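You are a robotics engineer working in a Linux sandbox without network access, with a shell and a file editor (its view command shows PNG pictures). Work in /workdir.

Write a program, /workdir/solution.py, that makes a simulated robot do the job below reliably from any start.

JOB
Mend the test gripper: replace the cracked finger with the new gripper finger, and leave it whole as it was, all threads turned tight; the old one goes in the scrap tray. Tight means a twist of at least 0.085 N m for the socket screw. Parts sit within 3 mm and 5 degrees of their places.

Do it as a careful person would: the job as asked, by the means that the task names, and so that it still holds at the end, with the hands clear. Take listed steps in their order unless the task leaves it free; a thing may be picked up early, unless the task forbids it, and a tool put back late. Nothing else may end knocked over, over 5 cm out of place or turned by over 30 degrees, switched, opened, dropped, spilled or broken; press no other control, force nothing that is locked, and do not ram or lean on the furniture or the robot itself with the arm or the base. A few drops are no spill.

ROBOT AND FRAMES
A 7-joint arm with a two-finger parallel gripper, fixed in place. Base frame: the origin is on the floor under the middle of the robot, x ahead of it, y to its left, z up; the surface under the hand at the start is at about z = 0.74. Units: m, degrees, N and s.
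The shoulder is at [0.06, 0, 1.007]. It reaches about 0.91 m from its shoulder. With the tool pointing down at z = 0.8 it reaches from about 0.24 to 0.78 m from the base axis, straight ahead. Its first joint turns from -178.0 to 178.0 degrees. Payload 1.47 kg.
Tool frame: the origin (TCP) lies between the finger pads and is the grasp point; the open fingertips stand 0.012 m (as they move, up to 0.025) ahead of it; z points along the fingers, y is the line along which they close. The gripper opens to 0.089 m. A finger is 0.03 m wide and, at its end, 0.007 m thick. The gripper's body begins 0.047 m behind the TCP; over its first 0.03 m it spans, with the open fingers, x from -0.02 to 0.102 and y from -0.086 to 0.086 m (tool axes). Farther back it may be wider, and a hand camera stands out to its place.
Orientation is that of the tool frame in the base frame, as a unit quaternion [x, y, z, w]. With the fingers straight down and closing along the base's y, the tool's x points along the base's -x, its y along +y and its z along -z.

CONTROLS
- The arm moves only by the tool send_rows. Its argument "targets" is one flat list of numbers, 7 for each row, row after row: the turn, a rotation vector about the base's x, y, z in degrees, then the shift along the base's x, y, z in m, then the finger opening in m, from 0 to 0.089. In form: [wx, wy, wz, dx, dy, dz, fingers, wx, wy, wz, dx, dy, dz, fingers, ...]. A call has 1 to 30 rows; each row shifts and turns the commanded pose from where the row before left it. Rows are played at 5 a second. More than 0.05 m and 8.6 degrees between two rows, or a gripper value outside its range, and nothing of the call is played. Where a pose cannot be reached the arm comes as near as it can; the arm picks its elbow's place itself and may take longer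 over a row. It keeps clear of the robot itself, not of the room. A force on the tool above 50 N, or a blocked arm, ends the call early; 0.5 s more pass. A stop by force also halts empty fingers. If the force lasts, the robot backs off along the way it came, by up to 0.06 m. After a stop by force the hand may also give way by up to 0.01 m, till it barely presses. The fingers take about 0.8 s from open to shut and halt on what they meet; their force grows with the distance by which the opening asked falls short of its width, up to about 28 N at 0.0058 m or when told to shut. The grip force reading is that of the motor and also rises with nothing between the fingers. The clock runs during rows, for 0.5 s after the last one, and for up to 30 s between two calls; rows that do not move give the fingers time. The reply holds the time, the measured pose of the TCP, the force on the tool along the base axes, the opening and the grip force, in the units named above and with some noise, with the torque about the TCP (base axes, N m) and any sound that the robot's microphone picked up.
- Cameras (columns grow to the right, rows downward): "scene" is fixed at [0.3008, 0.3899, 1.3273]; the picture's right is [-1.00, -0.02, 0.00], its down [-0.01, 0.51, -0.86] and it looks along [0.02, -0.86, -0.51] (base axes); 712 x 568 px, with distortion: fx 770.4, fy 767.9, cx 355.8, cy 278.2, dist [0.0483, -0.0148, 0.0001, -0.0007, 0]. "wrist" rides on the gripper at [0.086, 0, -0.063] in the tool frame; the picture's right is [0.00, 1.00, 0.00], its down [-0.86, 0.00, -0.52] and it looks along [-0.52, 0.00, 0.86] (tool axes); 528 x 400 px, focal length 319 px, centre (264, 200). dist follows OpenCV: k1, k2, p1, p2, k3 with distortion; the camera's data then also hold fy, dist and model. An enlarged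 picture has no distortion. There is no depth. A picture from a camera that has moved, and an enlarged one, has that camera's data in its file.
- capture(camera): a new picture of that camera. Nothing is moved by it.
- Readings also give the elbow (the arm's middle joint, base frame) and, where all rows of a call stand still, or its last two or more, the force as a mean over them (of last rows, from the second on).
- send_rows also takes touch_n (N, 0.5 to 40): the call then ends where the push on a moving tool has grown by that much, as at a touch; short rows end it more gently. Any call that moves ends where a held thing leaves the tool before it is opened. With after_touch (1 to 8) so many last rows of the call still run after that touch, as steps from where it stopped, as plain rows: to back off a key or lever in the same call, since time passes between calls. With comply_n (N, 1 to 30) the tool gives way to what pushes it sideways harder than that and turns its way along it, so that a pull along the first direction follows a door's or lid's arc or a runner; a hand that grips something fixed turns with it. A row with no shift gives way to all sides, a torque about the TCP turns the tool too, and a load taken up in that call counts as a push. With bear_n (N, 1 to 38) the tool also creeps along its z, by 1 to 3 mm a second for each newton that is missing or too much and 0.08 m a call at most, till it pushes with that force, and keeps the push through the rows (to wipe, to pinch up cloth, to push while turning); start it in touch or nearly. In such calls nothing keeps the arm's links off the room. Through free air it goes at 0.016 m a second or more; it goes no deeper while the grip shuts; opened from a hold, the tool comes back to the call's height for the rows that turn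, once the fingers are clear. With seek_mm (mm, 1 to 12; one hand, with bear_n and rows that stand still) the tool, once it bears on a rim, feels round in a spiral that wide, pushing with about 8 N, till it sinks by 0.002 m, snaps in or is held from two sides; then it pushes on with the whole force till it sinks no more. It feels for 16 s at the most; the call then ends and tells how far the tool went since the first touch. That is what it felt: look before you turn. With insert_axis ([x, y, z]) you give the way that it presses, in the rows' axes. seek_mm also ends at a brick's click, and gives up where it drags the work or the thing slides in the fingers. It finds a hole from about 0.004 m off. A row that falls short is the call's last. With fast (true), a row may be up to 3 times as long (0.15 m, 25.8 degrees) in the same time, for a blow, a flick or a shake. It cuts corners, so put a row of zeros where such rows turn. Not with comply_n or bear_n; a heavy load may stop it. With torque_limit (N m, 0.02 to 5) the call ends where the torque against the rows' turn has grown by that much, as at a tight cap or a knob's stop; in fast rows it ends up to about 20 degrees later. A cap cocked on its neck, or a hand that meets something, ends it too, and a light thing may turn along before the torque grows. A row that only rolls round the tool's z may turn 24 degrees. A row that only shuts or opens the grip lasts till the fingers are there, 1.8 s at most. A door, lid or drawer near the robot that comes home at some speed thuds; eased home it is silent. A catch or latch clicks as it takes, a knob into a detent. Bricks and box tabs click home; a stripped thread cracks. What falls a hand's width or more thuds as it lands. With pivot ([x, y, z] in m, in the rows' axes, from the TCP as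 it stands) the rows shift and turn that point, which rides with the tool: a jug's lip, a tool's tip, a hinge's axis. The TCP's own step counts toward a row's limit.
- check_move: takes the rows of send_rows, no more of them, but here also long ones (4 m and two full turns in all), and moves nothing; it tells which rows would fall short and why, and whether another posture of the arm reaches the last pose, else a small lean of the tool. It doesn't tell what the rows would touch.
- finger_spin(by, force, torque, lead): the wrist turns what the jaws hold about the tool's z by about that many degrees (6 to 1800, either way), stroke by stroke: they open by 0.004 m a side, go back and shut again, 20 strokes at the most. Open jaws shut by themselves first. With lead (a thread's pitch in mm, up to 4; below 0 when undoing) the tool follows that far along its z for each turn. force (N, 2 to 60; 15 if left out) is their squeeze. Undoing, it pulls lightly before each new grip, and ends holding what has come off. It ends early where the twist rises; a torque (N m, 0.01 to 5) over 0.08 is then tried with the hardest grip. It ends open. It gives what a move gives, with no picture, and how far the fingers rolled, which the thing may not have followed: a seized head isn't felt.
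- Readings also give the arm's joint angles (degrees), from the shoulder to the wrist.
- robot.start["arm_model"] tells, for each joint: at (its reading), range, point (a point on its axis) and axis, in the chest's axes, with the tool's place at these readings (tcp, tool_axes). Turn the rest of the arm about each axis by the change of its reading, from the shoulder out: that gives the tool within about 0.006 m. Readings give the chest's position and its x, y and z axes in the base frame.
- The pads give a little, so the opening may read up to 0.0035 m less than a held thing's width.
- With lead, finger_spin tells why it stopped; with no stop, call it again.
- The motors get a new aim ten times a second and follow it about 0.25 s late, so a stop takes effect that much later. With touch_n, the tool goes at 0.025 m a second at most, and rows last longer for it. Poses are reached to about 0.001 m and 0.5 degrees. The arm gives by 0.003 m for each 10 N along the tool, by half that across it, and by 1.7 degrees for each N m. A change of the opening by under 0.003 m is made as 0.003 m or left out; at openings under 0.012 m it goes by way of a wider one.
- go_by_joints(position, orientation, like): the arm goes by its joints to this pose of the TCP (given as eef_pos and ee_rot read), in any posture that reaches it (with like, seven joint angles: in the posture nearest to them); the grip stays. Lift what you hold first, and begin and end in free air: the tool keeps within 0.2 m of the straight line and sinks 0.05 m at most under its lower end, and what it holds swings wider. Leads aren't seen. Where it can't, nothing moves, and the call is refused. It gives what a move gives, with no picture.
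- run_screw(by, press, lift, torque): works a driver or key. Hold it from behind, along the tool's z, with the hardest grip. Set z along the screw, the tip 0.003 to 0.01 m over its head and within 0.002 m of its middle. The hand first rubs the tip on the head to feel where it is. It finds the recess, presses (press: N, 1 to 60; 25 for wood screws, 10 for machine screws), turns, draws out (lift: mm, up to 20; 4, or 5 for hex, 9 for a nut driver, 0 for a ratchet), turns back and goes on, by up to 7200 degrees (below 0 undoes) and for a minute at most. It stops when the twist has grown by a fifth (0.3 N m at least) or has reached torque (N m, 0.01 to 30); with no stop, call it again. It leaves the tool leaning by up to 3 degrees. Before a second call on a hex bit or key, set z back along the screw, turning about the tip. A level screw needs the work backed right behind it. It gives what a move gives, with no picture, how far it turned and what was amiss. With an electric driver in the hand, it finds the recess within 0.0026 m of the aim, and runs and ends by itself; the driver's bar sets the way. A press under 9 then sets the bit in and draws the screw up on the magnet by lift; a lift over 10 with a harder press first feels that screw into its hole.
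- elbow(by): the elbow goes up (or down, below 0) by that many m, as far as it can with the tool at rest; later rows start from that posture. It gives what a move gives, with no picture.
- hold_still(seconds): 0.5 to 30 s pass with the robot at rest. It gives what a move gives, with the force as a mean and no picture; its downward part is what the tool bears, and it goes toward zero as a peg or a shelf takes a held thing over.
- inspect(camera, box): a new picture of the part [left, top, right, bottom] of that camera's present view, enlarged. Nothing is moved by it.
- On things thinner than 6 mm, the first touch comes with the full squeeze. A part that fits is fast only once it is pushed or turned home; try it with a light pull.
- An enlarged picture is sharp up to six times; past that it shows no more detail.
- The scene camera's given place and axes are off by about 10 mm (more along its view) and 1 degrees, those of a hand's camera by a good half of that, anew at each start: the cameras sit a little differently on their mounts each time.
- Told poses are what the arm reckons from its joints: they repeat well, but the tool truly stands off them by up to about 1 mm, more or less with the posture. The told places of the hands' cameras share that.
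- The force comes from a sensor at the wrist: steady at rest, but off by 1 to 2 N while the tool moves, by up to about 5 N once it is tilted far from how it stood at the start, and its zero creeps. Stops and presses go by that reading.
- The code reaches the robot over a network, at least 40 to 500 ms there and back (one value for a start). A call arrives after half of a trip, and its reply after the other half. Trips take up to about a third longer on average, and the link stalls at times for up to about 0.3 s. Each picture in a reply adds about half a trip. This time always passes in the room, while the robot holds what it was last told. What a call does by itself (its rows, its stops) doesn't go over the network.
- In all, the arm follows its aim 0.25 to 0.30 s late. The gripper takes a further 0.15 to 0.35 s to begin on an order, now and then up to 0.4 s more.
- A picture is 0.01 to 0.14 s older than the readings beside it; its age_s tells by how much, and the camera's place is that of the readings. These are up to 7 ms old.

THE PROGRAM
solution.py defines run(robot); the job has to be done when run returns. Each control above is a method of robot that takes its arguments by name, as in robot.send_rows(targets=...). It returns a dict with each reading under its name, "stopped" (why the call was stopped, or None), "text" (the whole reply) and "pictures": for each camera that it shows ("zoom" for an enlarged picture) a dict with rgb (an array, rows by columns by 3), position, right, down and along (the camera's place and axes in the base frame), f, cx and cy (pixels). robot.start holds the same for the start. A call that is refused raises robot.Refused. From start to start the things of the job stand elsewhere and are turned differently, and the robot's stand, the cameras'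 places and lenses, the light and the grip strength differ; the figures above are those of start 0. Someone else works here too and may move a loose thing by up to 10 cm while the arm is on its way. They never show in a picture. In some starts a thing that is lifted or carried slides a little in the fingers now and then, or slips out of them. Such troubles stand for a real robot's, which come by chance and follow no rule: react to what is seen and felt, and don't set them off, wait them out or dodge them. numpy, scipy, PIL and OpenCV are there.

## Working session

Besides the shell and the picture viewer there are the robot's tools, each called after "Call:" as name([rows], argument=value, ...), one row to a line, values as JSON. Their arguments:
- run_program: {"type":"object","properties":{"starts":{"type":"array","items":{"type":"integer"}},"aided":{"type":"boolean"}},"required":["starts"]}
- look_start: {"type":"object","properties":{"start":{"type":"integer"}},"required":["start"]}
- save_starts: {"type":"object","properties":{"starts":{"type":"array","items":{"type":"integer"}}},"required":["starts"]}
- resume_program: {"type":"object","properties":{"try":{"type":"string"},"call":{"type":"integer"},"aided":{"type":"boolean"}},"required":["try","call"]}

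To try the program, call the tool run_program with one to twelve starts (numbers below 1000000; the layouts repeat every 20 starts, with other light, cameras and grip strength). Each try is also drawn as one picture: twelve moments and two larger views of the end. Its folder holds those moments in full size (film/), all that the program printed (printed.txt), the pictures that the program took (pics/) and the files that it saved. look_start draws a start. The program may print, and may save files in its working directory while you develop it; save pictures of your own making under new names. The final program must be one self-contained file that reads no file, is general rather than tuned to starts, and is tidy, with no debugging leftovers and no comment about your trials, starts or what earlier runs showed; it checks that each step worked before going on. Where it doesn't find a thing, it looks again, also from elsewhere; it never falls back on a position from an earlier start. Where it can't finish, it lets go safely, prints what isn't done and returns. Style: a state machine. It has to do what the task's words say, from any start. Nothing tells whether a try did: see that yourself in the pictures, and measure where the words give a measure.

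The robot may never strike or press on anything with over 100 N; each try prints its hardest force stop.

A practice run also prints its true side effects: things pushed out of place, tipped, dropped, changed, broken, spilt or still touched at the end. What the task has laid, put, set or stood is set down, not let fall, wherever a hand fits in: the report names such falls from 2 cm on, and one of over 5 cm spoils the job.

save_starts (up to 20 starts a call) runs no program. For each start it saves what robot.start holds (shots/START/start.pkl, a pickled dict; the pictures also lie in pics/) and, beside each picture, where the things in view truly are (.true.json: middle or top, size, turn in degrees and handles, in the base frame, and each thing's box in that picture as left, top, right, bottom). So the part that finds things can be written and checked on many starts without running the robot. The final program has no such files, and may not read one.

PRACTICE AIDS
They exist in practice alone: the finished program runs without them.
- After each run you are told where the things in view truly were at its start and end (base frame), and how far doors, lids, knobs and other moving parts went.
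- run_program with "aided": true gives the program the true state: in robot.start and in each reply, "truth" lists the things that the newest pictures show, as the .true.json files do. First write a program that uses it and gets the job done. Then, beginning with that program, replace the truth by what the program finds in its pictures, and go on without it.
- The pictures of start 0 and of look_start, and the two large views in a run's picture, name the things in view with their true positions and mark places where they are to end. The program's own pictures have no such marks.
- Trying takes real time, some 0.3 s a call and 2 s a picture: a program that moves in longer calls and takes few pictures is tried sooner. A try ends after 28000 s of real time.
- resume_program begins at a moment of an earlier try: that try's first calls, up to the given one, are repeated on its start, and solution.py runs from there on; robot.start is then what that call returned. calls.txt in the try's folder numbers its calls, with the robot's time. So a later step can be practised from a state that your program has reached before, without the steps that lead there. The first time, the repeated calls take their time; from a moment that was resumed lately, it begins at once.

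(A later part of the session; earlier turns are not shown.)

```bash
cd /workdir; wc -l src/*.py; cat src/a_head.py src/b_base.py src/g_arm.py
```

```text
    67 src/a_head.py
   128 src/b_base.py
    52 src/c_cal.py
   172 src/d_fit.py
   129 src/e_shapes.py
    70 src/f_find.py
   214 src/g_arm.py
   509 src/h_place.py
    99 src/h_zgrips.py
   170 src/i_key.py
   582 src/j_job.py
  2192 total
"""Mends the test gripper: its cracked finger is swapped for the new one.

Both screws are undone with the hex key and moved over into the new finger, the cracked finger goes into the scrap
tray, the new one is laid in its channel, and the screws are turned tight. Lengths are in m, angles in degrees.
"""
from collections import Counter, namedtuple
from functools import cache, partial
from itertools import cycle, islice, product

import cv2
import numpy as np
from scipy.optimize import least_squares
from scipy.spatial import ConvexHull
from scipy.spatial.transform import Rotation

BENCH = 0.74            # height of the bench top
BENCH_EDGE = -0.21      # how far the bench surely reaches in front of the test gripper's screws
WALL = -0.32            # how far it is surely free to their right, where a wall stands
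ELBOW_LIMIT = -0.15     # how far to that side the elbow may go
ELBOW_DRIFT = 0.008     # how far the elbow may wander in one row
LEAFLET_FRONT, LEAFLET_STRIPS = 0.16, 10    # how far it is free behind them; the leaflet's foot is sought in strips
CHANNEL = 0.028         # floor of the finger's channel, over the bench
TANG = 0.010            # thickness of a finger where the screws go through it
HOLES = (-0.013, 0.013)  # where they do, along the finger
FINGER_WIDTH = 0.020
SCREW_LENGTH, HEAD, HEAD_WIDTH, SHANK_WIDTH = 0.021, 0.006, 0.010, 0.006
SOCKET = 0.0037         # how deep the key goes into a screw
PITCH = 0.001
THREAD = 1800           # a screw's turn from seated to free
KEY_LENGTH = 0.093      # from the tip to the middle of the handle
HANDLE_LENGTH, HANDLE_WIDTH, HANDLE_HEIGHT, SHAFT_WIDTH = 0.056, 0.016, 0.018, 0.005
KEY_REST = 0.006        # the tip's height when the key stands in its block
BLOCK_TOP, KEY_HOLE = 0.032, 0.026
TIGHT = 0.2             # N m, well above the twist that is asked for
OPEN, SHUT = 0.089, 0.0
FINGERTIP = 0.025       # ahead of the TCP, with the hand nearly shut
PAD = 0.015             # half the width of a pad
PLAY, SNUG = 0.015, 0.007   # how much wider than a thing the hand opens for it: as a rule, and at the least
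ROOM = 0.004            # the hand keeps this far from the sides of things
HOVER = 0.011           # a held thing stays this far over things until it is lowered by feel
BACK_OFF = 0.003
WRIST_LIMIT, WRIST_RADIUS = 170, 0.06
WRIST_BACK, STRETCH = 0.269, 0.722   # the wrist lies this far behind the TCP, and this far from the shoulder at most
SEAT = BENCH + CHANNEL + TANG + HEAD    # top of a seated screw
FREE = THREAD / 360 * PITCH             # how much higher a free one stands


class Trouble(Exception):
    """A step did not go as planned."""


class Dropped(Trouble):
    """The thing in the hand is gone."""


class Bumped(Trouble):
    """The arm has run into something."""


def first(candidates, test):
    return next((candidate for candidate in candidates if test(candidate)), None)


def sure(choice):
    if choice is None:
        raise Trouble("the hand cannot get there")
    return choice

# ---------------------------------------------------------------- geometry

UP = np.array([0.0, 0.0, 1.0])


def unit(v):
    return np.asarray(v, float) / np.linalg.norm(v)


def turn(axis, degrees):
    """Rotation matrix about an axis."""
    return Rotation.from_rotvec(unit(axis) * degrees, degrees=True).as_matrix()


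def turn_between(start, end):
    """Rotation vector, in degrees, from one orientation to another."""
    return Rotation.from_matrix(end @ start.T).as_rotvec(degrees=True)


def heading(v):
    return float(np.degrees(np.arctan2(v[1], v[0])))


def wrap(degrees, period=360.0):
    return (degrees + period / 2) % period - period / 2


def tool_down(yaw, pitch=0.0):
    """Fingers down, tool x heading along yaw; a pitch above 0 swings the fingers towards that heading."""
    return turn(UP, yaw) @ np.diag([1.0, -1.0, -1.0]) @ turn([0, 1, 0], pitch)


class Pose:
    """A place p and an orientation R; called with points of its own frame, it gives them in the outer one."""

    def __init__(self, p, R):
        self.p, self.R = np.array(p, float), np.array(R, float)

    @classmethod
    def flat(cls, p, yaw):
        return cls(p, turn(UP, yaw))

    def __call__(self, *points):
        return np.asarray(points if len(points) == 3 else points[0], float) @ self.R.T + self.p

    def __mul__(self, inner):
        return Pose(self(inner.p), self.R @ inner.R)

    def inverse(self):
        return Pose(-self.p @ self.R, self.R.T)

    def local(self, points):
        return (np.asarray(points, float) - self.p) @ self.R

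    def shifted(self, by):
        return Pose(self.p + by, self.R)

    def nudged(self, six):
        """Turned (radians) and shifted in its own axes."""
        return self * Pose(six[3:6], Rotation.from_rotvec(six[:3]).as_matrix())

    @property
    def yaw(self):
        return heading(self.R[:, 0])


def holding(point, ahead, yaw, pitch=0.0):
    """The tool's pose that brings a point of the tool frame to a point of the room."""
    R = tool_down(yaw, pitch)
    return Pose(point - R @ ahead, R)


class View:
    """A picture with its camera."""

    def __init__(self, picture, mount_error=np.zeros(6)):
        self.rgb = np.ascontiguousarray(picture["rgb"]).astype(np.float32)
        self.f = float(picture["f"])
        self.centre = np.array([picture["cx"], picture["cy"]], float)
        axes = np.column_stack([picture["right"], picture["down"], picture["along"]])
        self.told = Pose(picture["position"], Rotation.from_matrix(axes).as_matrix())
        self.pose = self.told.nudged(mount_error)
        self.screens = []       # solids that hide what is behind them
        self.earlier = None     # an earlier view from the same place

    def project(self, points):
        q = self.pose.local(points)
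        return q[..., :2] / np.maximum(q[..., 2:], 1e-3) * self.f + self.centre

    def ray(self, pixels):
        q = (np.asarray(pixels, float) - self.centre) / self.f
        return np.concatenate([q, np.ones(q.shape[:-1] + (1,))], -1) @ self.pose.R.T

    def on_level(self, pixels, z):
        ray = self.ray(pixels)
        return self.pose.p + ray * (z - self.pose.p[2]) / ray[..., 2:]

    def shows(self, points):
        """Which points lie in the picture, and not behind a screen."""
        pixels = self.project(points)
        inside = np.all((pixels > 3) & (pixels < np.array(self.rgb.shape[1::-1]) - 4), axis=-1)
        for part in self.screens:
            inside &= ~part.hides(points, self.pose.p)
        return inside

    def sample(self, points, image=None):
        return sample(self.rgb if image is None else image, self.project(points))


def sample(image, pixels):
    """Values of an image at a two-dimensional array of pixels."""
    pixels = pixels.astype(np.float32)
    return cv2.remap(image, pixels[..., 0], pixels[..., 1], cv2.INTER_LINEAR, borderMode=cv2.BORDER_CONSTANT)


def level_grid(frame, half, step):
    """Points on a frame's xy plane, laid out as a picture: columns along its x, rows along its y."""
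    x, y = (np.arange(-round(h / step), round(h / step) + 1) * step for h in half)
    return frame(np.stack(np.broadcast_arrays(x[None, :], y[:, None], 0.0), -1))


def grey(rgb):
    return rgb @ np.float32([0.3, 0.5, 0.2])


def blur(image, sigma):
    return cv2.GaussianBlur(image, (0, 0), sigma)

# ---------------------------------------------------------------- the arm and its camera

class Arm:
    """Moves the tool. Raises when a move ends in a way that was not asked for."""

    def __init__(self, robot):
        self.robot, start, model = robot, robot.start, robot.start["arm_model"]
        chest = Pose(start["chest position"], np.transpose(start["chest axes"]))
        self.joints = list(zip(chest(np.array(model["point"])), np.array(model["axis"]) @ chest.R.T, model["at"]))
        self.limits = np.transpose(model["range"])
        self.shoulder = np.array([*self.joints[0][0][:2], self.joints[1][0][2]])
        self.home = chest * Pose(model["tcp"], Rotation.from_matrix(np.transpose(model["tool_axes"])).as_matrix())
        self.opening = min(OPEN, start["finger_gap"])
        self.held_width = None
        self.gearing = 1.0      # the tool's turn for each degree of the wrist; the elbow makes up the rest
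        self.zero = 0.0         # the upward force as it reads in free air; it creeps
        self.note(start)

    def note(self, reply, aim=None):
        """Takes in a reply. Rows start from the commanded pose, so that is kept track of beside the measured one."""
        self.pose = Pose(reply["eef_pos"], Rotation.from_quat(reply["ee_rot"]).as_matrix())
        self.gap, self.elbow = reply["finger_gap"], np.array(reply["elbow"])
        self.force, self.torque = reply["ft_force"][2], reply["wrist_torque"]
        self.upper_arm, self.wrist = reply["joint angles"][2], reply["joint angles"][6]
        if aim is None or np.linalg.norm(aim.p - self.pose.p) > 0.0015:
            self.aim = self.pose
        else:
            halfway = Rotation.from_rotvec(turn_between(aim.R, self.pose.R) / 2, degrees=True).as_matrix()
            self.aim = Pose((aim.p + self.pose.p) / 2, halfway @ aim.R)

    def play(self, steps, **options):
        """Plays steps of (turn, shift); tells whether a stop that was asked for ended them."""
        if len(steps) > 30:
            return self.play(steps[:30], **options) or self.play(steps[30:], **options)
        targets = [float(value) for spin, shift in steps for value in (*spin, *shift, self.opening)]
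        reply, aim = self.robot.send_rows(targets=targets, **options), self.aim
        for spin, shift in steps:
            aim = Pose(aim.p + shift, Rotation.from_rotvec(spin, degrees=True).as_matrix() @ aim.R)
        stop = reply["stopped"] or ""
        self.note(reply, None if stop or "bear_n" in options else aim)
        if self.held_width and ("left the tool" in stop or self.gap < self.held_width - 0.0035):
            raise Dropped("it slipped out of the fingers")
        if "out of reach" in reply["text"]:
            raise Trouble("a pose was out of reach")
        if stop and "asked" not in stop:
            raise Bumped(stop)
        return bool(stop)

    def tare(self):
        self.zero = self.force

    def reading(self, push):
        """What the force reads while the tool pushes down so hard."""
        return max(1.0, float(push + self.zero))

    def press(self, push, shifts):
        """Makes some shifts while creeping down, until the tool pushes so hard."""
        self.play([(np.zeros(3), shift) for shift in shifts], bear_n=self.reading(push), insert_axis=[0, 0, -1])

    def bearing(self, point):
        return heading(np.asarray(point) - self.shoulder)

    def within_reach(self, pose):
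        """A pose, drawn in towards the robot if the arm is too short for it."""
        wrist = pose(0, 0, -WRIST_BACK) - self.shoulder
        outward, beyond = unit(wrist * [1, 1, 0]), np.hypot(*wrist[:2]) - np.sqrt(STRETCH ** 2 - wrist[2] ** 2)
        if beyond < -0.04:
            return pose
        nearer = (pose.shifted(-by * outward) for by in max(0.0, beyond) + np.arange(0, 0.05, 0.004))
        return first(nearer, lambda pose: self.posture(pose.shifted(0.002 * outward)) is not None) or pose

    def path(self, start, goal, step):
        """Poses along a straight line, one for each row; the wrist turns the way that keeps it in its range."""
        swing = wrap(goal.yaw - start.yaw)
        if abs(swing) > 8:
            before, after = self.bearing(start.p), self.bearing(goal.p)
            wound = self.wrist if start is self.aim else 0
            swing = wrap(after - before) - wrap(after - goal.yaw) + wound + wrap(before - start.yaw - wound)
        lean = turn(UP, -start.yaw) @ start.R
        tilt = turn_between(lean, turn(UP, -goal.yaw) @ goal.R)
        rows = max(np.linalg.norm(goal.p - start.p) / step, (abs(swing) + np.linalg.norm(tilt)) / 7.5, 1)
        poses = [Pose(start.p + share * (goal.p - start.p), turn(UP, start.yaw + share * swing)
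                      @ Rotation.from_rotvec(share * tilt, degrees=True).as_matrix() @ lean)
                 for share in np.linspace(0, 1, int(np.ceil(rows)) + 1)]
        return [self.within_reach(pose) for pose in poses]

    def move(self, *goals, step=0.03, touch=None):
        """Goes straight from pose to pose; with touch (N), tells whether it met something on the way."""
        poses = [self.aim]
        for goal in goals:
            poses += self.path(poses[-1], goal, step)[1:]
        steps = [(turn_between(a.R, b.R), b.p - a.p) for a, b in zip(poses, poses[1:])]
        return self.play(steps, **({"touch_n": touch} if touch else {}))

    def shift(self, by, step=0.02, touch=None):
        return self.move(self.aim.shifted(by), step=step, touch=touch)

    def probe(self, aside, down):
        """Steps aside, goes down to a touch, and backs off it."""
        rows, still = int(down / 0.003) + 1, np.zeros(3)
        steps = [(still, aside)] + [(still, -down / rows * UP)] * rows + [(still, BACK_OFF * UP)]
        return self.play(steps, touch_n=3, after_touch=1)

    def settle(self, goal, point=(0, 0, 0)):
        """Goes to a pose nearby, bringing a point of the tool frame as exactly as the joints' steps allow."""
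        self.move(goal, step=0.02)
        for _ in range(4):
            miss = (goal(point) - self.pose(point)) * [1, 1, 0]
            if np.linalg.norm(miss) < 0.0005:
                break
            self.shift(0.7 * miss)

    def twist(self, degrees, per_row, **options):
        """Turns about the vertical, anticlockwise from above; rows over 8 degrees need an upright tool."""
        rows, wrist = int(np.ceil(abs(degrees) / per_row)) or 1, self.wrist
        axis = UP if per_row <= 8 else -self.aim.R[:, 2]
        stopped = self.play([(axis * degrees / rows, np.zeros(3))] * rows, **options)
        if abs(self.wrist - wrist) > 140 and not stopped:
            self.gearing = float(np.clip(abs(degrees / (self.wrist - wrist)), 1, 1.08))
        return stopped

    def wrist_room(self, sense):
        """How far the tool can still turn, anticlockwise (+1) or clockwise (-1)."""
        return (WRIST_LIMIT + sense * self.wrist) * self.gearing

    def sides(self):
        """Left (+1) and right (-1), first the side to which the hand is turned."""
        return sorted((1, -1), key=lambda side: side * self.wrist)

    def grip(self, width):
        """Shuts the hand; tells whether it then holds something of that width."""
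        self.opening = SHUT
        self.play([(np.zeros(3), np.zeros(3))])
        self.held_width = width if -0.003 < self.gap - width < 0.002 else None
        return self.held_width is not None

    def open(self, opening):
        self.opening, self.held_width = opening, None
        if abs(self.gap - opening) > 0.003:
            self.play([(np.zeros(3), np.zeros(3))])

    def raise_elbow(self):
        """Brings the elbow back up if it has wandered to the side; the tool stays."""
        side = unit(np.cross(UP, self.pose(0, 0, -WRIST_BACK) - self.shoulder))
        if abs((self.elbow - self.shoulder) @ side) > 0.05:
            self.note(self.robot.elbow(by=0.3))

    def unwind(self, goal):
        """Goes to a pose high over the bench, ending with the elbow up and the forearm untwisted."""
        for stages_left in range(4, 0, -1):
            self.raise_elbow()
            self.play([(np.zeros(3), (goal.p - self.aim.p) / stages_left / 5)] * 5)
        bearing = self.bearing(goal.p)
        like = [bearing, 0.0, 0.0, 105.0, 0.0, 75.0, wrap(bearing - goal.yaw)]
        self.note(self.robot.go_by_joints(position=goal.p.tolist(), like=like,
                                          orientation=Rotation.from_matrix(goal.R).as_quat().tolist()))

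    def posture(self, goal):
        """Joint angles that reach a pose with the elbow up, or None."""
        bearing = self.bearing(goal.p)
        angles = np.array([bearing, 10, 0, 115, 0, 55, wrap(bearing - goal.yaw)])
        ease = np.array([1, 1, 0.1, 1, 1, 1, 1])
        for _ in range(25):
            link, axes = Pose(np.zeros(3), np.eye(3)), []
            for (point, axis, zero), angle in zip(self.joints, angles):
                axes.append((link(point), link.R @ axis))
                swing = turn(axis, angle - zero)
                link = link * Pose(point - swing @ point, swing)
            tool = link * self.home
            miss = np.r_[goal.p - tool.p, 0.3 * np.radians(turn_between(tool.R, goal.R))]
            if np.linalg.norm(miss) < 0.0005:
                return angles
            slopes = np.column_stack([np.r_[np.cross(axis, tool.p - point), 0.3 * axis] for point, axis in axes]) * ease
            change = np.degrees(slopes.T @ np.linalg.solve(slopes @ slopes.T + 1e-4 * np.eye(6), miss)) * ease
            angles = np.clip(angles + change * min(1, 25 / np.abs(change).max()), *self.limits)
        return None

    def reaches(self, *goals):
        """Whether the poses can be taken with some reach to spare and the wrist well away from lying straight."""
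        for goal in goals:
            angles = self.posture(goal.shifted(turn(UP, self.bearing(goal.p)) @ [0.006, 0, 0]))
            if angles is None or angles[5] < 10 or abs(angles[4]) > 75 or abs(angles[6]) > WRIST_LIMIT - 1:
                return False
        return True


class Eye:
    """The hand's camera."""

    def __init__(self, robot, arm):
        self.robot, self.arm = robot, arm
        self.whole = View(robot.start["pictures"]["wrist"])
        self.mount = arm.pose.inverse() * self.whole.told
        self.error = np.zeros(6)

    @property
    def pose(self):
        return (self.arm.pose * self.mount).nudged(self.error)

    def look(self, at=None, width=None):
        """A new view: the whole picture, or an enlarged one that spans `width` at a point."""
        if at is None:
            picture = self.robot.capture(camera="wrist")["pictures"]["wrist"]
        else:
            self.whole.pose = self.pose
            full = np.array(self.whole.rgb.shape[1::-1])
            size = full * np.clip(width / self.whole.pose.local(at)[2] * self.whole.f / full[0], 1 / 6, 0.95)
            corner = np.clip(self.whole.project(at) - size / 2, 0, full - size)
            frame = [int(value) for value in (*corner, *(corner + size))]
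            picture = self.robot.inspect(camera="wrist", box=frame)["pictures"]["zoom"]
        view = View(picture, self.error)
        view.screens = [Part(None, self.arm.pose(corners)) for corners in hand_shape(self.arm.gap)[:6]]
        return view
```

Call:
resume_program(try="042_start143", call=263)

```text
start 143: the program ran to its end; ended at 484 s after 13 calls; force stops 0; side effects: none; picture: runs/043_start143/film.png
truly, at the start (base frame, m): gripper finger middle [0.458, 0.197, 0.75], turned 26.0 degrees; socket screw middle [0.497, 0.407, 0.773], turned -45.0 degrees; socket screw middle [0.479, 0.388, 0.773], turned -45.0 degrees; cracked finger middle [0.46, 0.373, 0.778], turned -45.0 degrees; scrap top [0.329, 0.527, 0.744], turned -45.0 degrees; scrap tray middle [0.329, 0.527, 0.754], turned -45.0 degrees; plug-in relay middle [0.187, 0.619, 0.758], turned -45.0 degrees; plug-in relay middle [0.235, 0.667, 0.758], turned -45.0 degrees; motor driver middle [0.11, 0.583, 0.753], turned -45.0 degrees; processor card middle [0.3, 0.722, 0.776], turned -45.0 degrees; card stand middle [0.302, 0.723, 0.748], turned -45.0 degrees; hex key middle [0.648, 0.274, 0.797], turned -34.0 degrees; leaflet middle [0.61, 0.662, 0.873], turned -42.0 degrees; tool block middle [0.628, 0.29, 0.756], turned -34.0 degrees
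truly, at the end (base frame, m): gripper finger middle [0.457, 0.197, 0.75], turned 27.0 degrees; socket screw middle [0.437, 0.243, 0.75], turned 123.0 degrees; socket screw middle [0.448, 0.219, 0.75], turned 56.0 degrees; cracked finger middle [0.438, 0.4, 0.773], turned 73.0 degrees; scrap top [0.329, 0.527, 0.744], turned -45.0 degrees; hex key middle [0.65, 0.273, 0.797], turned 146.0 degrees; tool block middle [0.627, 0.289, 0.756], turned -34.0 degrees; scrap tray middle [0.329, 0.527, 0.754], turned -45.0 degrees; leaflet middle [0.61, 0.662, 0.873], turned -42.0 degrees; plug-in relay middle [0.187, 0.619, 0.758], turned -45.0 degrees
fetch_stray: the hand cannot get at the cracked finger
fetch_stray: the hand cannot get at the cracked finger
fetch_stray: the hand cannot get at the cracked finger
fetch_stray: the hand cannot get at the cracked finger
fetch_stray: the hand cannot get at the cracked finger
fetch_stray: the hand cannot get at the cracked finger
fetch_stray: the hand cannot get at the cracked finger
fetch_stray: the hand cannot get at the cracked finger
fetch_stray: the hand cannot get at the cracked finger
fetch_stray: the hand cannot get at the cracked finger
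not done: the cracked finger is not in the scrap tray
not done: the new finger is not fitted
not done: the front screw is not tight in the new finger
not done: the rear screw is not tight in the new finger
```

```bash
cd /workdir; cat src/h_place.py src/h_zgrips.py
```

```text
# ---------------------------------------------------------------- the things on the bench

# Spots round a hole at which a tip feels for it, the nearest first.
HOPS = [np.zeros(3)] + [radius * turn(UP, angle)[0] for radius, start in ((0.0016, 0), (0.0028, 30), (0.0034, 0))
                        for angle in start + np.array([0, 180, 60, 240, 120, 300])]
# Ways for the hand to come down on a thing: its play, the room that it keeps, and how far it is off centre.
EASY_WAYS = [(PLAY, ROOM, 0), (SNUG, ROOM / 2, 0)]
TIGHT_WAYS = [(SNUG, 0, 0), (SNUG, 0, 0.002), (SNUG, 0, -0.002)]


class Thing:
    """A thing with its looks, its pose as last known, and a word for where it is."""

    def __init__(self, name, place, shape, marks=None, fall=None, bulk=None):
        self.name, self.place, self.shape, self.marks, self.fall = name, place, shape, marks, fall
        self.bulk = bulk        # the room that it takes up, if that is less than its shape shows
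        self.pose = None
        self.fell_at = None     # where to start searching for it, if that pose no longer holds
        self.tried = []         # where it has been searched for since it was last held
        self.fumbles = 0

    def lose(self, fell_at=None):
        self.place, self.fell_at = "unknown", fell_at

    @property
    def corners(self):
        return np.concatenate([part.corners for part in self.shape])

    def solids(self, pose):
        return [Part(None, pose(part.corners)) for part in self.bulk or self.shape if part.walls is not None]

    def poses_at(self, patch):
        """The poses that it may have where it makes a patch in a picture."""
        return [patch * Pose(-R @ self.fall.middle, R) for R in self.fall.turns]

    def lying(self, point, yaw, roll):
        """Its pose when it lies rolled about its x axis, with its middle over a point and its foot level with that."""
        R = turn(UP, yaw) @ turn([1, 0, 0], roll)
        middle = R @ (self.corners.min(0) + self.corners.max(0)) / 2
        return Pose(point - [*middle[:2], (self.corners @ R[2]).min()], R)


def cloud(boxes):
    """Points all over the faces of the box that bounds each set of corners."""
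    points = []
    for low, high in ((corners.min(0), corners.max(0)) for corners in boxes):
        grid = box(*(np.linspace(a, b, int((b - a) / 0.005) + 2) for a, b in zip(low, high)))
        points.append(grid[np.any((grid == low) | (grid == high), axis=1)])
    return np.concatenate(points)


def along_sight(eye, pose, z):
    """A pose moved along the line on which it is seen, to where it has a given z."""
    return Pose(eye + (pose.p - eye) * (z - eye[2]) / (pose.p - eye)[2], pose.R)


class Skyline:
    """How high things reach over each square millimetre of the bench, with some room round them."""

    def __init__(self, things, room=ROOM):
        self.middle, heights = things[0].pose.p[:2], np.full((1000, 1000), BENCH, np.float32)
        solids = [thing.pose(part.corners) for thing in things for part in thing.bulk or thing.shape]
        for corners in sorted(solids, key=lambda corners: corners[:, 2].max()):
            cv2.fillConvexPoly(heights, cv2.convexHull(self.cells(corners)), float(corners[:, 2].max()))
        disc = cv2.getStructuringElement(cv2.MORPH_ELLIPSE, (2 * round(room * 1000) + 1,) * 2)
        self.heights = cv2.dilate(heights, disc)

    def cells(self, points):
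        return np.int32((points[:, :2] - self.middle) * 1000 + 500.5)

    def headroom(self, points):
        columns, rows = np.clip(self.cells(points), 0, 999).T
        return float(np.min(points[:, 2] - self.heights[rows, columns]))


class Workplace:
    """What is known of the bench, with the moves and looks that all steps share."""

    def __init__(self, robot):
        self.robot = robot
        self.arm = Arm(robot)
        self.eye = Eye(robot, self.arm)
        self.gripper = Thing("the test gripper", "bench", gripper_shape(), GRIPPER_MARKS)
        self.leaflet = Thing("the leaflet", "bench", leaflet_shape([LEAFLET_FRONT] * LEAFLET_STRIPS))
        self.tray = Thing("the scrap tray", "bench", tray_shape(), TRAY_MARKS, bulk=tray_bulk())
        self.block = Thing("the key's block", "bench", block_shape(), BLOCK_MARKS)
        self.key = Thing("the hex key", "block", key_shape(), fall=KEY_FALL)
        self.old = Thing("the cracked finger", "channel", finger_shape(None), fall=FINGER_FALL)
        self.new = Thing("the new finger", "bench", finger_shape("blue"), FINGER_MARKS, FINGER_FALL)
        self.screws = {x: Thing(f"the {side} screw", "seated", screw_shape(), fall=SCREW_FALL)
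                       for x, side in zip(HOLES, ("front", "rear"))}
        self.things = [self.gripper, self.leaflet, self.tray, self.block, self.key, self.old, self.new,
                       *self.screws.values()]
        self.held = None        # the thing in the hand
        self.hold = None        # its pose in the tool frame
        self.misses = 0         # how many steps in a row have failed with that hold
        self.earlier = [None, None]

    @property
    def frame(self):
        return self.gripper.pose

    @property
    def seat(self):
        """A finger's pose in the channel."""
        return self.frame.shifted(CHANNEL * UP)

    def others(self, *but):
        return [thing for thing in self.things if thing.pose is not None and thing not in (self.held, *but)]

    def screws_that_are(self, *places):
        return [x for x, screw in self.screws.items() if screw.place in places]

    # ---- moving

    def past_wall(self, pose, points):
        """How far the wrist, or some points of the tool frame, would come too near the wall."""
        wrist = self.frame.local(pose(0, 0, -WRIST_BACK))[1] - WRIST_RADIUS
        return max(0.0, WALL - min(wrist, self.frame.local(pose(points))[:, 1].min()))

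    def fitting(self, opening, *but, room=ROOM):
        """A test of whether the arm reaches some poses with the hand clear of all things but some."""
        def clear(pose):
            return skyline.headroom(pose(hand)) > -0.002 and not self.past_wall(pose, hand)

        skyline, hand = Skyline(self.others(*but), room), cloud(hand_shape(opening))
        return lambda *poses: all(map(clear, poses)) and self.arm.reaches(*poses)

    def access(self, thing, ways=EASY_WAYS):
        """A sieve for grips (pose, width) on a thing: it yields those that the hand gets to, with the play it has."""
        def sieve(grips):
            for (play, room, aside), (pose, width) in product(ways, grips):
                pose = pose.shifted(aside * pose.R[:, 1])
                if fitting(width + play, room)(pose, pose.shifted(0.04 * UP)):
                    yield pose, width, play

        fitting = cache(lambda opening, room: self.fitting(opening, thing, room=room))
        return sieve

    def route(self, goal):
        """Poses that lead to a goal: straight, or by way of an upright tool if the wrist cannot follow that."""
        start = self.arm.aim
        poses = self.arm.path(start, goal, 0.02)
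        if max(start.R[2, 2], goal.R[2, 2]) > -0.97 and not self.arm.reaches(*poses[1:-1:2]):
            ways = [start, *(Pose(pose.p, tool_down(pose.yaw)) for pose in (start, goal)), goal]
            poses = [pose for a, b in zip(ways, ways[1:]) for pose in self.arm.path(a, b, 0.02)]
        return poses

    def travel(self, goal):
        """Goes to a pose in free air, lifting the hand and what it holds over whatever is in between."""
        skyline, points = Skyline(self.others()), cloud(hand_shape(self.arm.gap))
        if self.held:
            points = np.r_[points, self.hold(cloud([part.corners for part in self.held.shape]))]
        poses = [pose.shifted(self.past_wall(pose, points) * self.frame.R[:, 1]) for pose in self.route(goal)]
        lifts = np.array([max(0.0, HOVER - 0.001 - skyline.headroom(pose(points))) for pose in poses])
        heights = np.array([pose.p[2] for pose in poses]) + lifts
        heights = np.maximum.reduce([heights, np.r_[heights[1:], 0] * (np.r_[lifts[1:], 0] > 0),
                                     np.r_[0, heights[:-1]] * (np.r_[0, lifts[:-1]] > 0)])
        heights = np.minimum(np.maximum.accumulate(heights), np.maximum.accumulate(heights[::-1])[::-1])
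        self.follow([Pose([*pose.p[:2], z], pose.R) for pose, z in zip(poses, heights)] + [goal])
        self.arm.tare()

    def follow(self, poses):
        """Goes along poses in stages, each too short for the elbow to wander to the wall."""
        def safe_rows():
            return int((self.frame.local(self.arm.elbow)[1] - ELBOW_LIMIT) / ELBOW_DRIFT)

        while poses:
            rows = max(4, safe_rows())
            self.arm.move(*poses[:rows])
            poses = poses[rows:]
            if not self.held or safe_rows() < 4:
                self.arm.raise_elbow()

    def spread(self, opening):
        """Sets the empty hand's opening, first rising if there is no room for that."""
        lack = HOVER - Skyline(self.others()).headroom(self.arm.pose(cloud(hand_shape(opening))))
        if lack > 0.003:
            self.arm.shift(lack * UP)
        self.arm.open(opening)

    def tool_for(self, pose):
        """Where the tool has to be for the held thing to take a pose."""
        return pose * self.hold.inverse()

    def held_pose(self):
        return self.arm.pose * self.hold

    def grasp(self, thing, width):
        """Shuts the hand on a thing; the pads bring it to their middle and square it up."""
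        opening = self.arm.opening
        if not self.arm.grip(width):
            thing.lose()
            self.arm.open(opening)
            raise Trouble(f"the fingers did not get hold of {thing.name}")
        hold = self.arm.pose.inverse() * thing.pose
        middle = UP * (KEY_LENGTH if thing is self.key else width / 2)
        across = max(np.r_[hold.R.T, -hold.R.T], key=lambda axis: axis[1])
        squared = Rotation.from_rotvec(np.cross(across, [0, 1, 0])).as_matrix() @ hold.R
        self.hold = Pose(hold(middle) * [1, 0, 1] - squared @ middle, squared)
        self.held, self.misses = thing, 0
        thing.place, thing.fumbles, thing.tried = "hand", 0, []

    def take(self, thing, grip, width, play=PLAY):
        """Comes down on a thing by feel and grasps it."""
        thing.fumbles += 1
        self.spread(width + play)
        self.travel(grip.shifted(0.04 * UP))
        self.arm.settle(grip.shifted(0.02 * UP))
        if self.arm.move(grip, step=0.004, touch=4) and self.arm.pose.p[2] > grip.p[2] + 0.005:
            thing.lose()
            self.arm.shift(0.02 * UP)
            raise Trouble(f"the fingers met something on their way to {thing.name}")
        self.grasp(thing, width)

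    def lift(self, height, stuck="unknown"):
        """Lifts the held thing by feel. If it does not come, it is left, and its place is named so."""
        thing = self.held
        if self.arm.shift(height * UP, step=0.005, touch=9):
            self.release(thing.pose)
            thing.place = stuck
            raise Trouble(f"{thing.name} is stuck")

    def let_go(self, pose, opening):
        """Opens the hand on the held thing, which should then have some pose."""
        thing, self.held = self.held, None
        thing.pose = pose
        thing.lose()
        self.arm.open(opening)

    def release(self, pose):
        self.let_go(pose, self.arm.gap + SNUG)
        self.arm.shift(-0.05 * self.arm.pose.R[:, 2])

    def lay(self, pose, rest=None):
        """Lowers the held thing by feel towards a pose, and lets go."""
        self.travel(self.tool_for(pose.shifted(0.02 * UP)))
        self.arm.shift(-0.035 * UP, step=0.003, touch=3)
        self.release(rest or pose)

    def settle(self, pose):
        self.arm.settle(self.tool_for(pose), self.hold.p)

    def probe(self, pose, under):
        """Lowers the held thing towards a pose and up to `under` below it; gives the height at which it touched."""
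        way = pose.p - self.held_pose().p
        self.arm.probe(way * [1, 1, 0], under - way[2])
        return self.held_pose().p[2] - BACK_OFF - pose.p[2]

    def sink(self, mouth, depth, hops):
        """Lowers the held thing's tip into a hole, feeling round if it lands beside it; tells whether it went in.

        If it did not, the touches have at least shown how far the tip stands out of the hand.
        """
        self.settle(mouth.shifted(HOVER * UP))
        along, landed = turn(UP, self.arm.pose.yaw), 0.0
        for hop in HOPS[:hops]:
            level = self.probe(mouth.shifted(along @ hop), depth + 0.002)
            if level < max(-0.0025, landed - 0.006):
                return True
            landed = level
        self.hold = self.arm.pose.inverse() * self.held_pose().shifted(-landed * UP)
        return False

    def free_spots(self, thing, good=lambda rest: True):
        """Some free places nearby where a thing would lie `good`, each as (point, heading, roll)."""
        def free(rest):
            ground = rest(body) * [1, 1, 0] + (BENCH + 0.001) * UP
            return self.on_bench(ground) and skyline.headroom(ground) > 0 and good(rest)

        skyline, fall = Skyline(self.others(thing)), thing.fall
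        body = cloud([np.r_[thing.corners - fall.margin, thing.corners + fall.margin]])
        near = self.arm.pose.p if thing.place in ("hand", "slipped") else thing.pose.p
        points = [self.frame(x, y, 0) for x in np.arange(-0.17, 0.05, 0.03) for y in np.arange(-0.23, 0.2, 0.03)]
        spots = product(sorted(points, key=lambda point: np.linalg.norm(point - near)),
                        self.frame.yaw + np.arange(-180, 180, 30), {rest for _, rest in fall.layings})
        return list(islice((spot for spot in spots if free(thing.lying(*spot))), 100))

    def laying(self, thing, hold, width, spots):
        """A thing's poses when let go and at rest, on the first of some spots where a hold allows that, or None."""
        fits, hand = self.fitting(width + SNUG, thing), np.concatenate(hand_shape(width))
        for roll, rest_roll in thing.fall.layings:
            if (thing.lying(0.004 * UP, 0, roll) * hold.inverse())(hand)[:, 2].min() > 0:
                for point, yaw, _ in (spot for spot in spots if spot[2] == rest_roll):
                    pose = thing.lying(point, yaw, roll)
                    if fits(*(pose.shifted(z * UP) * hold.inverse() for z in (0.004, 0.04))):
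                        return pose, thing.lying(point, yaw, rest_roll)
        return None

    # ---- looking

    def look(self, at=None, width=None):
        """A view in which the held thing counts as part of the hand."""
        view = self.eye.look(at, width)
        if self.held:
            view.screens += self.held.solids(self.held_pose())
        return view

    def overview(self):
        """Two views of the whole work area."""
        if not self.held:
            self.spread(OPEN)
        views = []
        for side, earlier in zip((0.03, -0.14), self.earlier):
            self.travel(Pose(self.frame(-0.05, side, 0.31), tool_down(self.frame.yaw, 28)))
< truncated lines 307-345 >
...iew in views) + 0.05
        fronts = [LEAFLET_FRONT + 0.003 * min(map(run_end, strip)) for strip in np.array_split(bare, LEAFLET_STRIPS)]
        self.leaflet.shape = leaflet_shape(np.maximum(fronts, self.frame.local(self.block.pose.p)[0] + 0.06))

    def key_at_rest(self):
        yaw = self.frame.yaw + wrap(self.block.pose.yaw + 90 - self.frame.yaw, 180)
        return Pose.flat(self.block.pose(KEY_HOLE, 0, KEY_REST), yaw)

    @staticmethod
    def fit_flat(views, shape, guess, reach):
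        return fit_shape(views, shape, lambda x: guess.nudged([0, 0, x[0], x[1], x[2], 0]), 3, reach)

    def confirm(self, thing, middle, width, measure=True):
        """Looks at a thing from close by. If it is not where it was, it is searched for and the step starts anew."""
        pose, share = self.fit_flat([self.look(thing.pose(middle), width)], thing.shape, thing.pose, 0.004)
        if share < (0.55 if measure else 0.3):
            self.find(thing, self.overview())
            raise Trouble(f"{thing.name} was not where it had been")
        if measure:
            thing.pose = pose

    def face(self, point, side, vary=0):
        """Brings the open hand to where it sees a point from close by, from the left (+1) or the right (-1)."""
        angles = ((60, 0), (40, 0), (70, 20), (40, 20), (20, 0), (20, 30), (10, 45), (-10, 0))
        stances = (holding(point, ahead, self.arm.bearing(point) + side * yaw, pitch)
                   for ahead in ((0.01, 0, 0.13), (0.01, 0, 0.19), (0.01, 0.06, 0.15))
                   for yaw, pitch in angles[vary:] + angles[:vary])
        self.spread(OPEN)
        self.travel(sure(first(stances, self.fitting(OPEN))))

    def borne(self, thing, margin):
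        """A test of whether a thing could rest in a pose, neither floating nor sunk into the bench."""
        skyline, body = Skyline(self.others(thing)), cloud([part.corners for part in thing.shape])
        return lambda pose: skyline.headroom(pose(body)) < margin and pose(thing.corners)[:, 2].min() > BENCH - margin

    def spot(self, thing):
        """Searches the bench for a fallen thing, first near where it was lost; gives poses that it may have there."""
        def allowed(points):
            apart = [np.linalg.norm(points[..., :2] - point[:2], axis=-1) > 0.012 for point in barred]
            in_tray = np.all(np.abs(self.tray.pose.local(points)[..., :2]) < (0.085, 0.06), axis=-1)
            return np.all(apart + [~in_tray | (thing is not self.key)], axis=0)

        views, fall, borne = self.review(), thing.fall, self.borne(thing, 0.016)
        misleading = {self.key: self.tray.solids(self.tray.pose), self.old: self.old.solids(self.seat)}
        for view in views:
            view.screens += misleading.get(thing, [])
        if thing.marks and not thing.tried:
            upright, score = search(views, thing.marks, self.frame.p, 0.32, 0.0025, 360, self.beside)
            if score > 0.6:
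                return [upright]
        barred = thing.tried + [self.new.pose(x, 0, 0) for x in self.screws_that_are("new finger")]
        if fall is SCREW_FALL:
            barred += [self.frame(x, 0, 0) for x in HOLES]
            barred += [other.pose(fall.middle) for other in self.others(thing) if other.fall is fall]
        patches = [(z, ringed(fall.colour, fall.half, 0.007, z))
                   for z in np.arange(0.006, 0.13 if thing is self.key else 0.065, 0.008)]
        for radius in (0.09, 0.3):
            finds = [(*search(views, marks, thing.fell_at, radius, 0.0025, 180, allowed), z) for z, marks in patches]
            for patch, score, z in sorted(finds, key=lambda find: find[2] - find[1]):
                poses = list(filter(borne, thing.poses_at(patch.shifted(z * UP))))
                if score > 0.55 and poses:
                    return poses
        thing.fell_at, thing.tried = None, []
        raise Trouble(f"{thing.name} is not to be seen")

    def locate(self, thing):
        """Measures a thing in whatever pose: where it should be, or else wherever it shows on the bench."""
        def measure(starts, vary):
            views = []
            for side in self.arm.sides():
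                self.face(point, side, vary)
                views.append(self.look(point, fall.span))
            for view, other in product(views, self.others(thing, self.leaflet)):
                view.screens += other.solids(other.pose)
            parts = [Part(part.look or "steel", part.corners) for part in thing.shape]
            rounds = 6 if fallen or fall is not SCREW_FALL else 2
            return fit_freely(views, parts, starts, rounds, self.borne(thing, 0.006))

        fall, fallen = thing.fall, thing.fell_at is not None
        starts = self.spot(thing) if fallen else [thing.pose]
        point = starts[0](fall.middle)
        thing.tried += [point] * fallen
        if thing.fumbles > 1 and not fallen:
            starts += filter(self.borne(thing, 0.016), thing.poses_at(Pose.flat(point, thing.pose.yaw)))
        pose, share = measure(starts, thing.fumbles % 2)
        if 0.55 < share < 0.75:
            pose, share = max((pose, share), measure([pose, *starts], 2), key=lambda fit: fit[1])
        if share < (0.7 if fallen else 0.6):
            thing.lose(thing.fell_at if fallen else point)
            raise Trouble(f"{thing.name} is not where it seemed to be")
        thing.pose = pose

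    # ---- measuring the key, and what the hand holds

    def fit_held(self, views, starts, stiffness, reach):
        """Fits the held thing from some holds on. It can slide along the pads: x and z, weighed by their stiffness."""
        prior = np.array([0.5, 0.02, 0.5, stiffness[0], 0.5, stiffness[1]])
        places = [lambda x, start=start: self.arm.pose.nudged(x) * start for start in starts]
        pose, share = fit_best(views, self.held.shape, places, 6, reach, lambda x: prior * x)
        if share < 0.4:
            raise Trouble(f"{self.held.name} cannot be made out in the hand")
        return self.arm.pose.inverse() * pose

    def slid(self, slides):
        """The hold after each of some slides (x, z, turn)."""
        return [Pose([x, 0, z], turn([0, 1, 0], angle)) * self.hold for x, z, angle in slides]

    def match_handle(self, view, holds):
        """Takes on the hold that a view shows, of some that bring the key's handle ever farther up in the picture."""
        edge = [0.0268 * np.sign(self.hold.R[0, 0]), 0, KEY_LENGTH - 0.0078]
        redness = cue(view.sample(self.arm.pose([[hold([edge])[0] for hold in holds]])), "red")[0]
        hold = holds[run_end(redness - 0.5)]
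        if np.linalg.norm(hold([edge]) - self.hold([edge])) > 0.002:
            self.hold = hold

    def see_key_lean(self):
        """Measures how the held key leans in the jaws while a socket keeps its tip in place."""
        leans = [turn([0, 1, 0], angle) for angle in np.arange(20, -20, -0.1)]
        self.match_handle(self.eye.look(), [Pose(self.hold.p, lean @ self.hold.R) for lean in leans])

    def see_held_key(self):
        """Measures the held key against a plain background: first its handle, then the end of its dark shaft."""
        view, down = self.eye.look(), -self.arm.pose.R[2]
        self.match_handle(view, [self.hold.shifted(slide * down) for slide in np.arange(-0.015, 0.035, 0.0001)])
        handle = Pose(self.hold(0, 0, KEY_LENGTH), np.eye(3))
        holds = [Pose(handle.p, turn([0, 1, 0], angle)) * handle.inverse() * self.hold
                 for angle in np.arange(-20, 20, 0.1)]
        tips = np.array([hold.p for hold in holds]) + np.array([[[0, y, 0]] for y in (0, -0.006, 0.006)])
        dark = cue(view.sample(self.arm.pose(tips)), "dark")
        shaft = np.clip(dark[0] - dark[1:].max(0), 0, 0.4)
        hold = holds[40 + np.correlate(shaft, np.repeat([1, -1], 40)).argmax()]
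        self.hold = self.fit_held([view, self.eye.look(self.arm.pose(hold.p), 0.05)], [hold], (2, 2), 0.002)

    def see_standing_key(self, tip, sunk):
        """Measures how the key stands whose tip is sunk into something at a known point."""
        def fit(leans):
            places = [lambda x, lean=lean: upright.nudged([*(x[:2] + lean), x[2], 0, 0, x[3]]) for lean in leans]
            return fit_best(views, shape, places, 4, 0.004, lambda x: 2 * x[3:])

        views, upright = [self.eye.look()], Pose.flat(tip, self.key.pose.yaw)
        shape = self.key.shape + [Part(None, prism(0.006, (-0.002, sunk + 0.004), 8))]
        pose, share = fit([(0, 0)])
        if share < 0.7:
            pose, share = fit(product(np.linspace(-0.3, 0.3, 11), repeat=2))
        if share < 0.55:
            self.key.lose(tip)
            raise Trouble("the key does not stand where it was left")
        self.key.pose = Pose(tip, pose.R)
        return self.key.pose

    def gauge_key(self, yaw):
        """Finds the held key's tip by a look, and by a touch on the finger between the screws."""
        skyline, disc = Skyline(self.others()), prism(0.012, [0.001], 8)
        grounds = [self.frame(x, y, 0) for y in (-0.068, -0.09) for x in (0, 0.025, -0.025, 0.05, -0.05, 0.075)]
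        ground = max(grounds, key=lambda point: skyline.headroom(point + disc) > 0)
        sight = self.tool_for(Pose.flat(np.zeros(3), yaw))(self.eye.mount.p)
        self.travel(self.tool_for(Pose.flat(ground + sight * 0.068 / sight[2], yaw)))
        self.see_held_key()
        spot = Pose.flat(self.frame(0, 0, CHANNEL + TANG), yaw)
        self.travel(self.tool_for(spot.shifted((HEAD + FREE + HOVER) * UP)))
        self.arm.shift(-(HEAD + FREE + 2 * HOVER) * UP, step=0.003, touch=3)
        tip = self.held_pose()
        slide = tip.p[2] - spot.p[2]
        tip = tip.shifted(-slide * UP) if slide > 0.0025 else along_sight(self.eye.pose.p, tip, spot.p[2])
        self.hold = self.arm.pose.inverse() * tip

# ---------------------------------------------------------------- ways of holding things

KEY_GRIP = Pose([0, 0, KEY_LENGTH], np.diag([1.0, -1.0, -1.0]))    # the usual hold: tool frame in the key's frame
SCREW_GRIPS = dict(zip(HOLES, (-0.003, 0.002)))     # where along the pads each screw is held, clear of its neighbours
ANY_PITCH = (0, 20, 45, -20)


def standing(pose, degrees):
    return pose.R[2, 2] > np.cos(np.radians(degrees))


def levelled(rod, up=UP):
    """The pose of a screw or the key, rolled about its own axis so that its x axis is level."""
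    x = np.cross(rod.R[:, 2], up) + 0.01 * rod.R[:, 0]
    return Pose(rod.p, np.column_stack([unit(x), np.cross(rod.R[:, 2], unit(x)), rod.R[:, 2]]))


def key_grip(key, flip=0, pitch=0):
    """The tool's pose for holding the key by its handle."""
    return key * KEY_GRIP * Pose(np.zeros(3), turn(UP, flip) @ turn([0, 1, 0], pitch))


def handle_grips(key, yaw):
    """All such poses, the upright ones first, and of those the one that heads nearest to yaw."""
    flips = sorted((0, 180), key=lambda flip: abs(wrap(key.yaw + flip - yaw)))
    return [key_grip(key, flip, pitch) for pitch in (0, 10, 15, 20, 25, -10) for flip in flips]


def finger_grip(finger):
    """The tool's pose for holding an upright finger by its sides, high enough to clear the channel's walls."""
    return holding(finger(-0.041, 0, 0.007), (0, 0, FINGERTIP), finger.yaw)


def screw_grip(finger, x):
    """The tool's pose for holding a screw that stands free in a finger's hole."""
    return holding(finger(x, 0, TANG + 0.0012), (SCREW_GRIPS[x], 0, FINGERTIP), finger.yaw)


def pinches(points, yaws, width, inset, pitches=ANY_PITCH):
    """Grips (pose, width) on some points, `inset` from the pads' edges. Pitched pads use their lower corner."""
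    return [(holding(point, (x, 0, FINGERTIP - inset), yaw + flip, pitch), width) for pitch in pitches
            for x in ((0, inset - PAD, PAD - inset) if pitch == 0 else [np.sign(pitch) * (inset - PAD)])
            for point, yaw, flip in product(points, yaws, (0, 180))]


def finger_grips(finger):
    """Grips across a finger that lies in any way, the deep ones near its middle first."""
    on_side, grips = abs(finger.R[2, 2]) < 0.7, []
    spots = (-0.041, -0.055, -0.03, -0.009, -0.07, 0.012, -0.085) if on_side else (-0.041, -0.026, -0.009, 0.012, 0.026)
    for (depth, pitch), x in product(((0.013, 0), (0.013, 15), (0.013, 30), (0.006, 0), (0.008, 15)), spots):
        thickness, taper = TANG if x > -0.012 else FINGER_WIDTH, np.interp(x, (-0.099, -0.04), (0.0045, -0.01))
        section = finger(box([x], (taper, 0.01), (0, thickness)))
        low, high = section[:, 2].min(), section[:, 2].max()
        tips = [*section.mean(0)[:2], max(high - depth, low + 0.004) + PAD * np.sin(np.radians(pitch))]
        grips += [(holding(tips, (0, 0, FINGERTIP), finger.yaw + flip, pitch), thickness if on_side else FINGER_WIDTH)
                  for flip in (0, 180)]
    return grips


def sparing(point, margin, grips):
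    """Those of some grips whose pads stay off a point."""
    return [(pose, width) for pose, width in grips
            if abs(pose.local(point)[0]) > PAD + margin or pose.local(point)[2] > FINGERTIP + margin + 0.002]


def raising_key_grips(key):
    """Grips with which the key can be stood up."""
    if standing(key, 45):
        return [(pose, HANDLE_WIDTH) for pose in handle_grips(key, 0)]
    return pinches([key(0, 0, 0.054)], [key.yaw + 90], SHAFT_WIDTH, 0.005, (45, 55, 35))


def moving_key_grips(key):
    """Grips with which the key can at least be moved: on its shaft, and along and across its handle."""
    shaft = [key(0, 0, z) for z in (0.05, 0.058, 0.04, 0.03, 0.02, 0.01, 0.004)]
    ends = [key(x, 0, KEY_LENGTH) for x in (-0.024, 0.024)]
    return (sparing(key(0, 0, KEY_LENGTH - 0.021), 0.003, pinches(shaft, [key.yaw + 90], SHAFT_WIDTH, 0.005))
            + pinches([key(0, 0, KEY_LENGTH)], [key.yaw + 90], HANDLE_LENGTH, 0.008)
            + pinches(ends, [key.yaw], HANDLE_HEIGHT, 0.006, [0])[:4] * int(abs(key.R[2, 2]) < 0.4))


def raising_screw_grips(screw):
    """Grips with which a screw can be stood up."""
    head = screw(0, 0, SCREW_LENGTH - HEAD / 4)
    if standing(screw, 20):
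        return pinches([head], range(0, 180, 15), HEAD_WIDTH, 0.005, [0])[:24]
    return pinches([head], [screw.yaw + 90], HEAD_WIDTH, 0.004, (65, 60))


def moving_screw_grips(screw):
    """Grips with which a screw can at least be moved: across its head, from end to end, or across its shank."""
    if abs(screw.R[2, 2]) > 0.9:
        return pinches([screw(0, 0, 0.005)], range(0, 180, 30), SHANK_WIDTH, 0.005)
    head, middle, tip = (screw(0, 0, z) for z in (SCREW_LENGTH - HEAD / 2, SCREW_LENGTH / 2, 0.004))
    beside = [middle + side * 0.0025 * screw.R[:, 0] for side in (1, -1)]
    return (pinches([head], [screw.yaw + 90], HEAD_WIDTH, 0.004)
            + pinches([middle, *beside], [screw.yaw], SCREW_LENGTH, 0.0035, (0, 15, -15))
            + sparing(head, 0.006, pinches([tip], [screw.yaw + 90], SHANK_WIDTH, 0.0025)))
```

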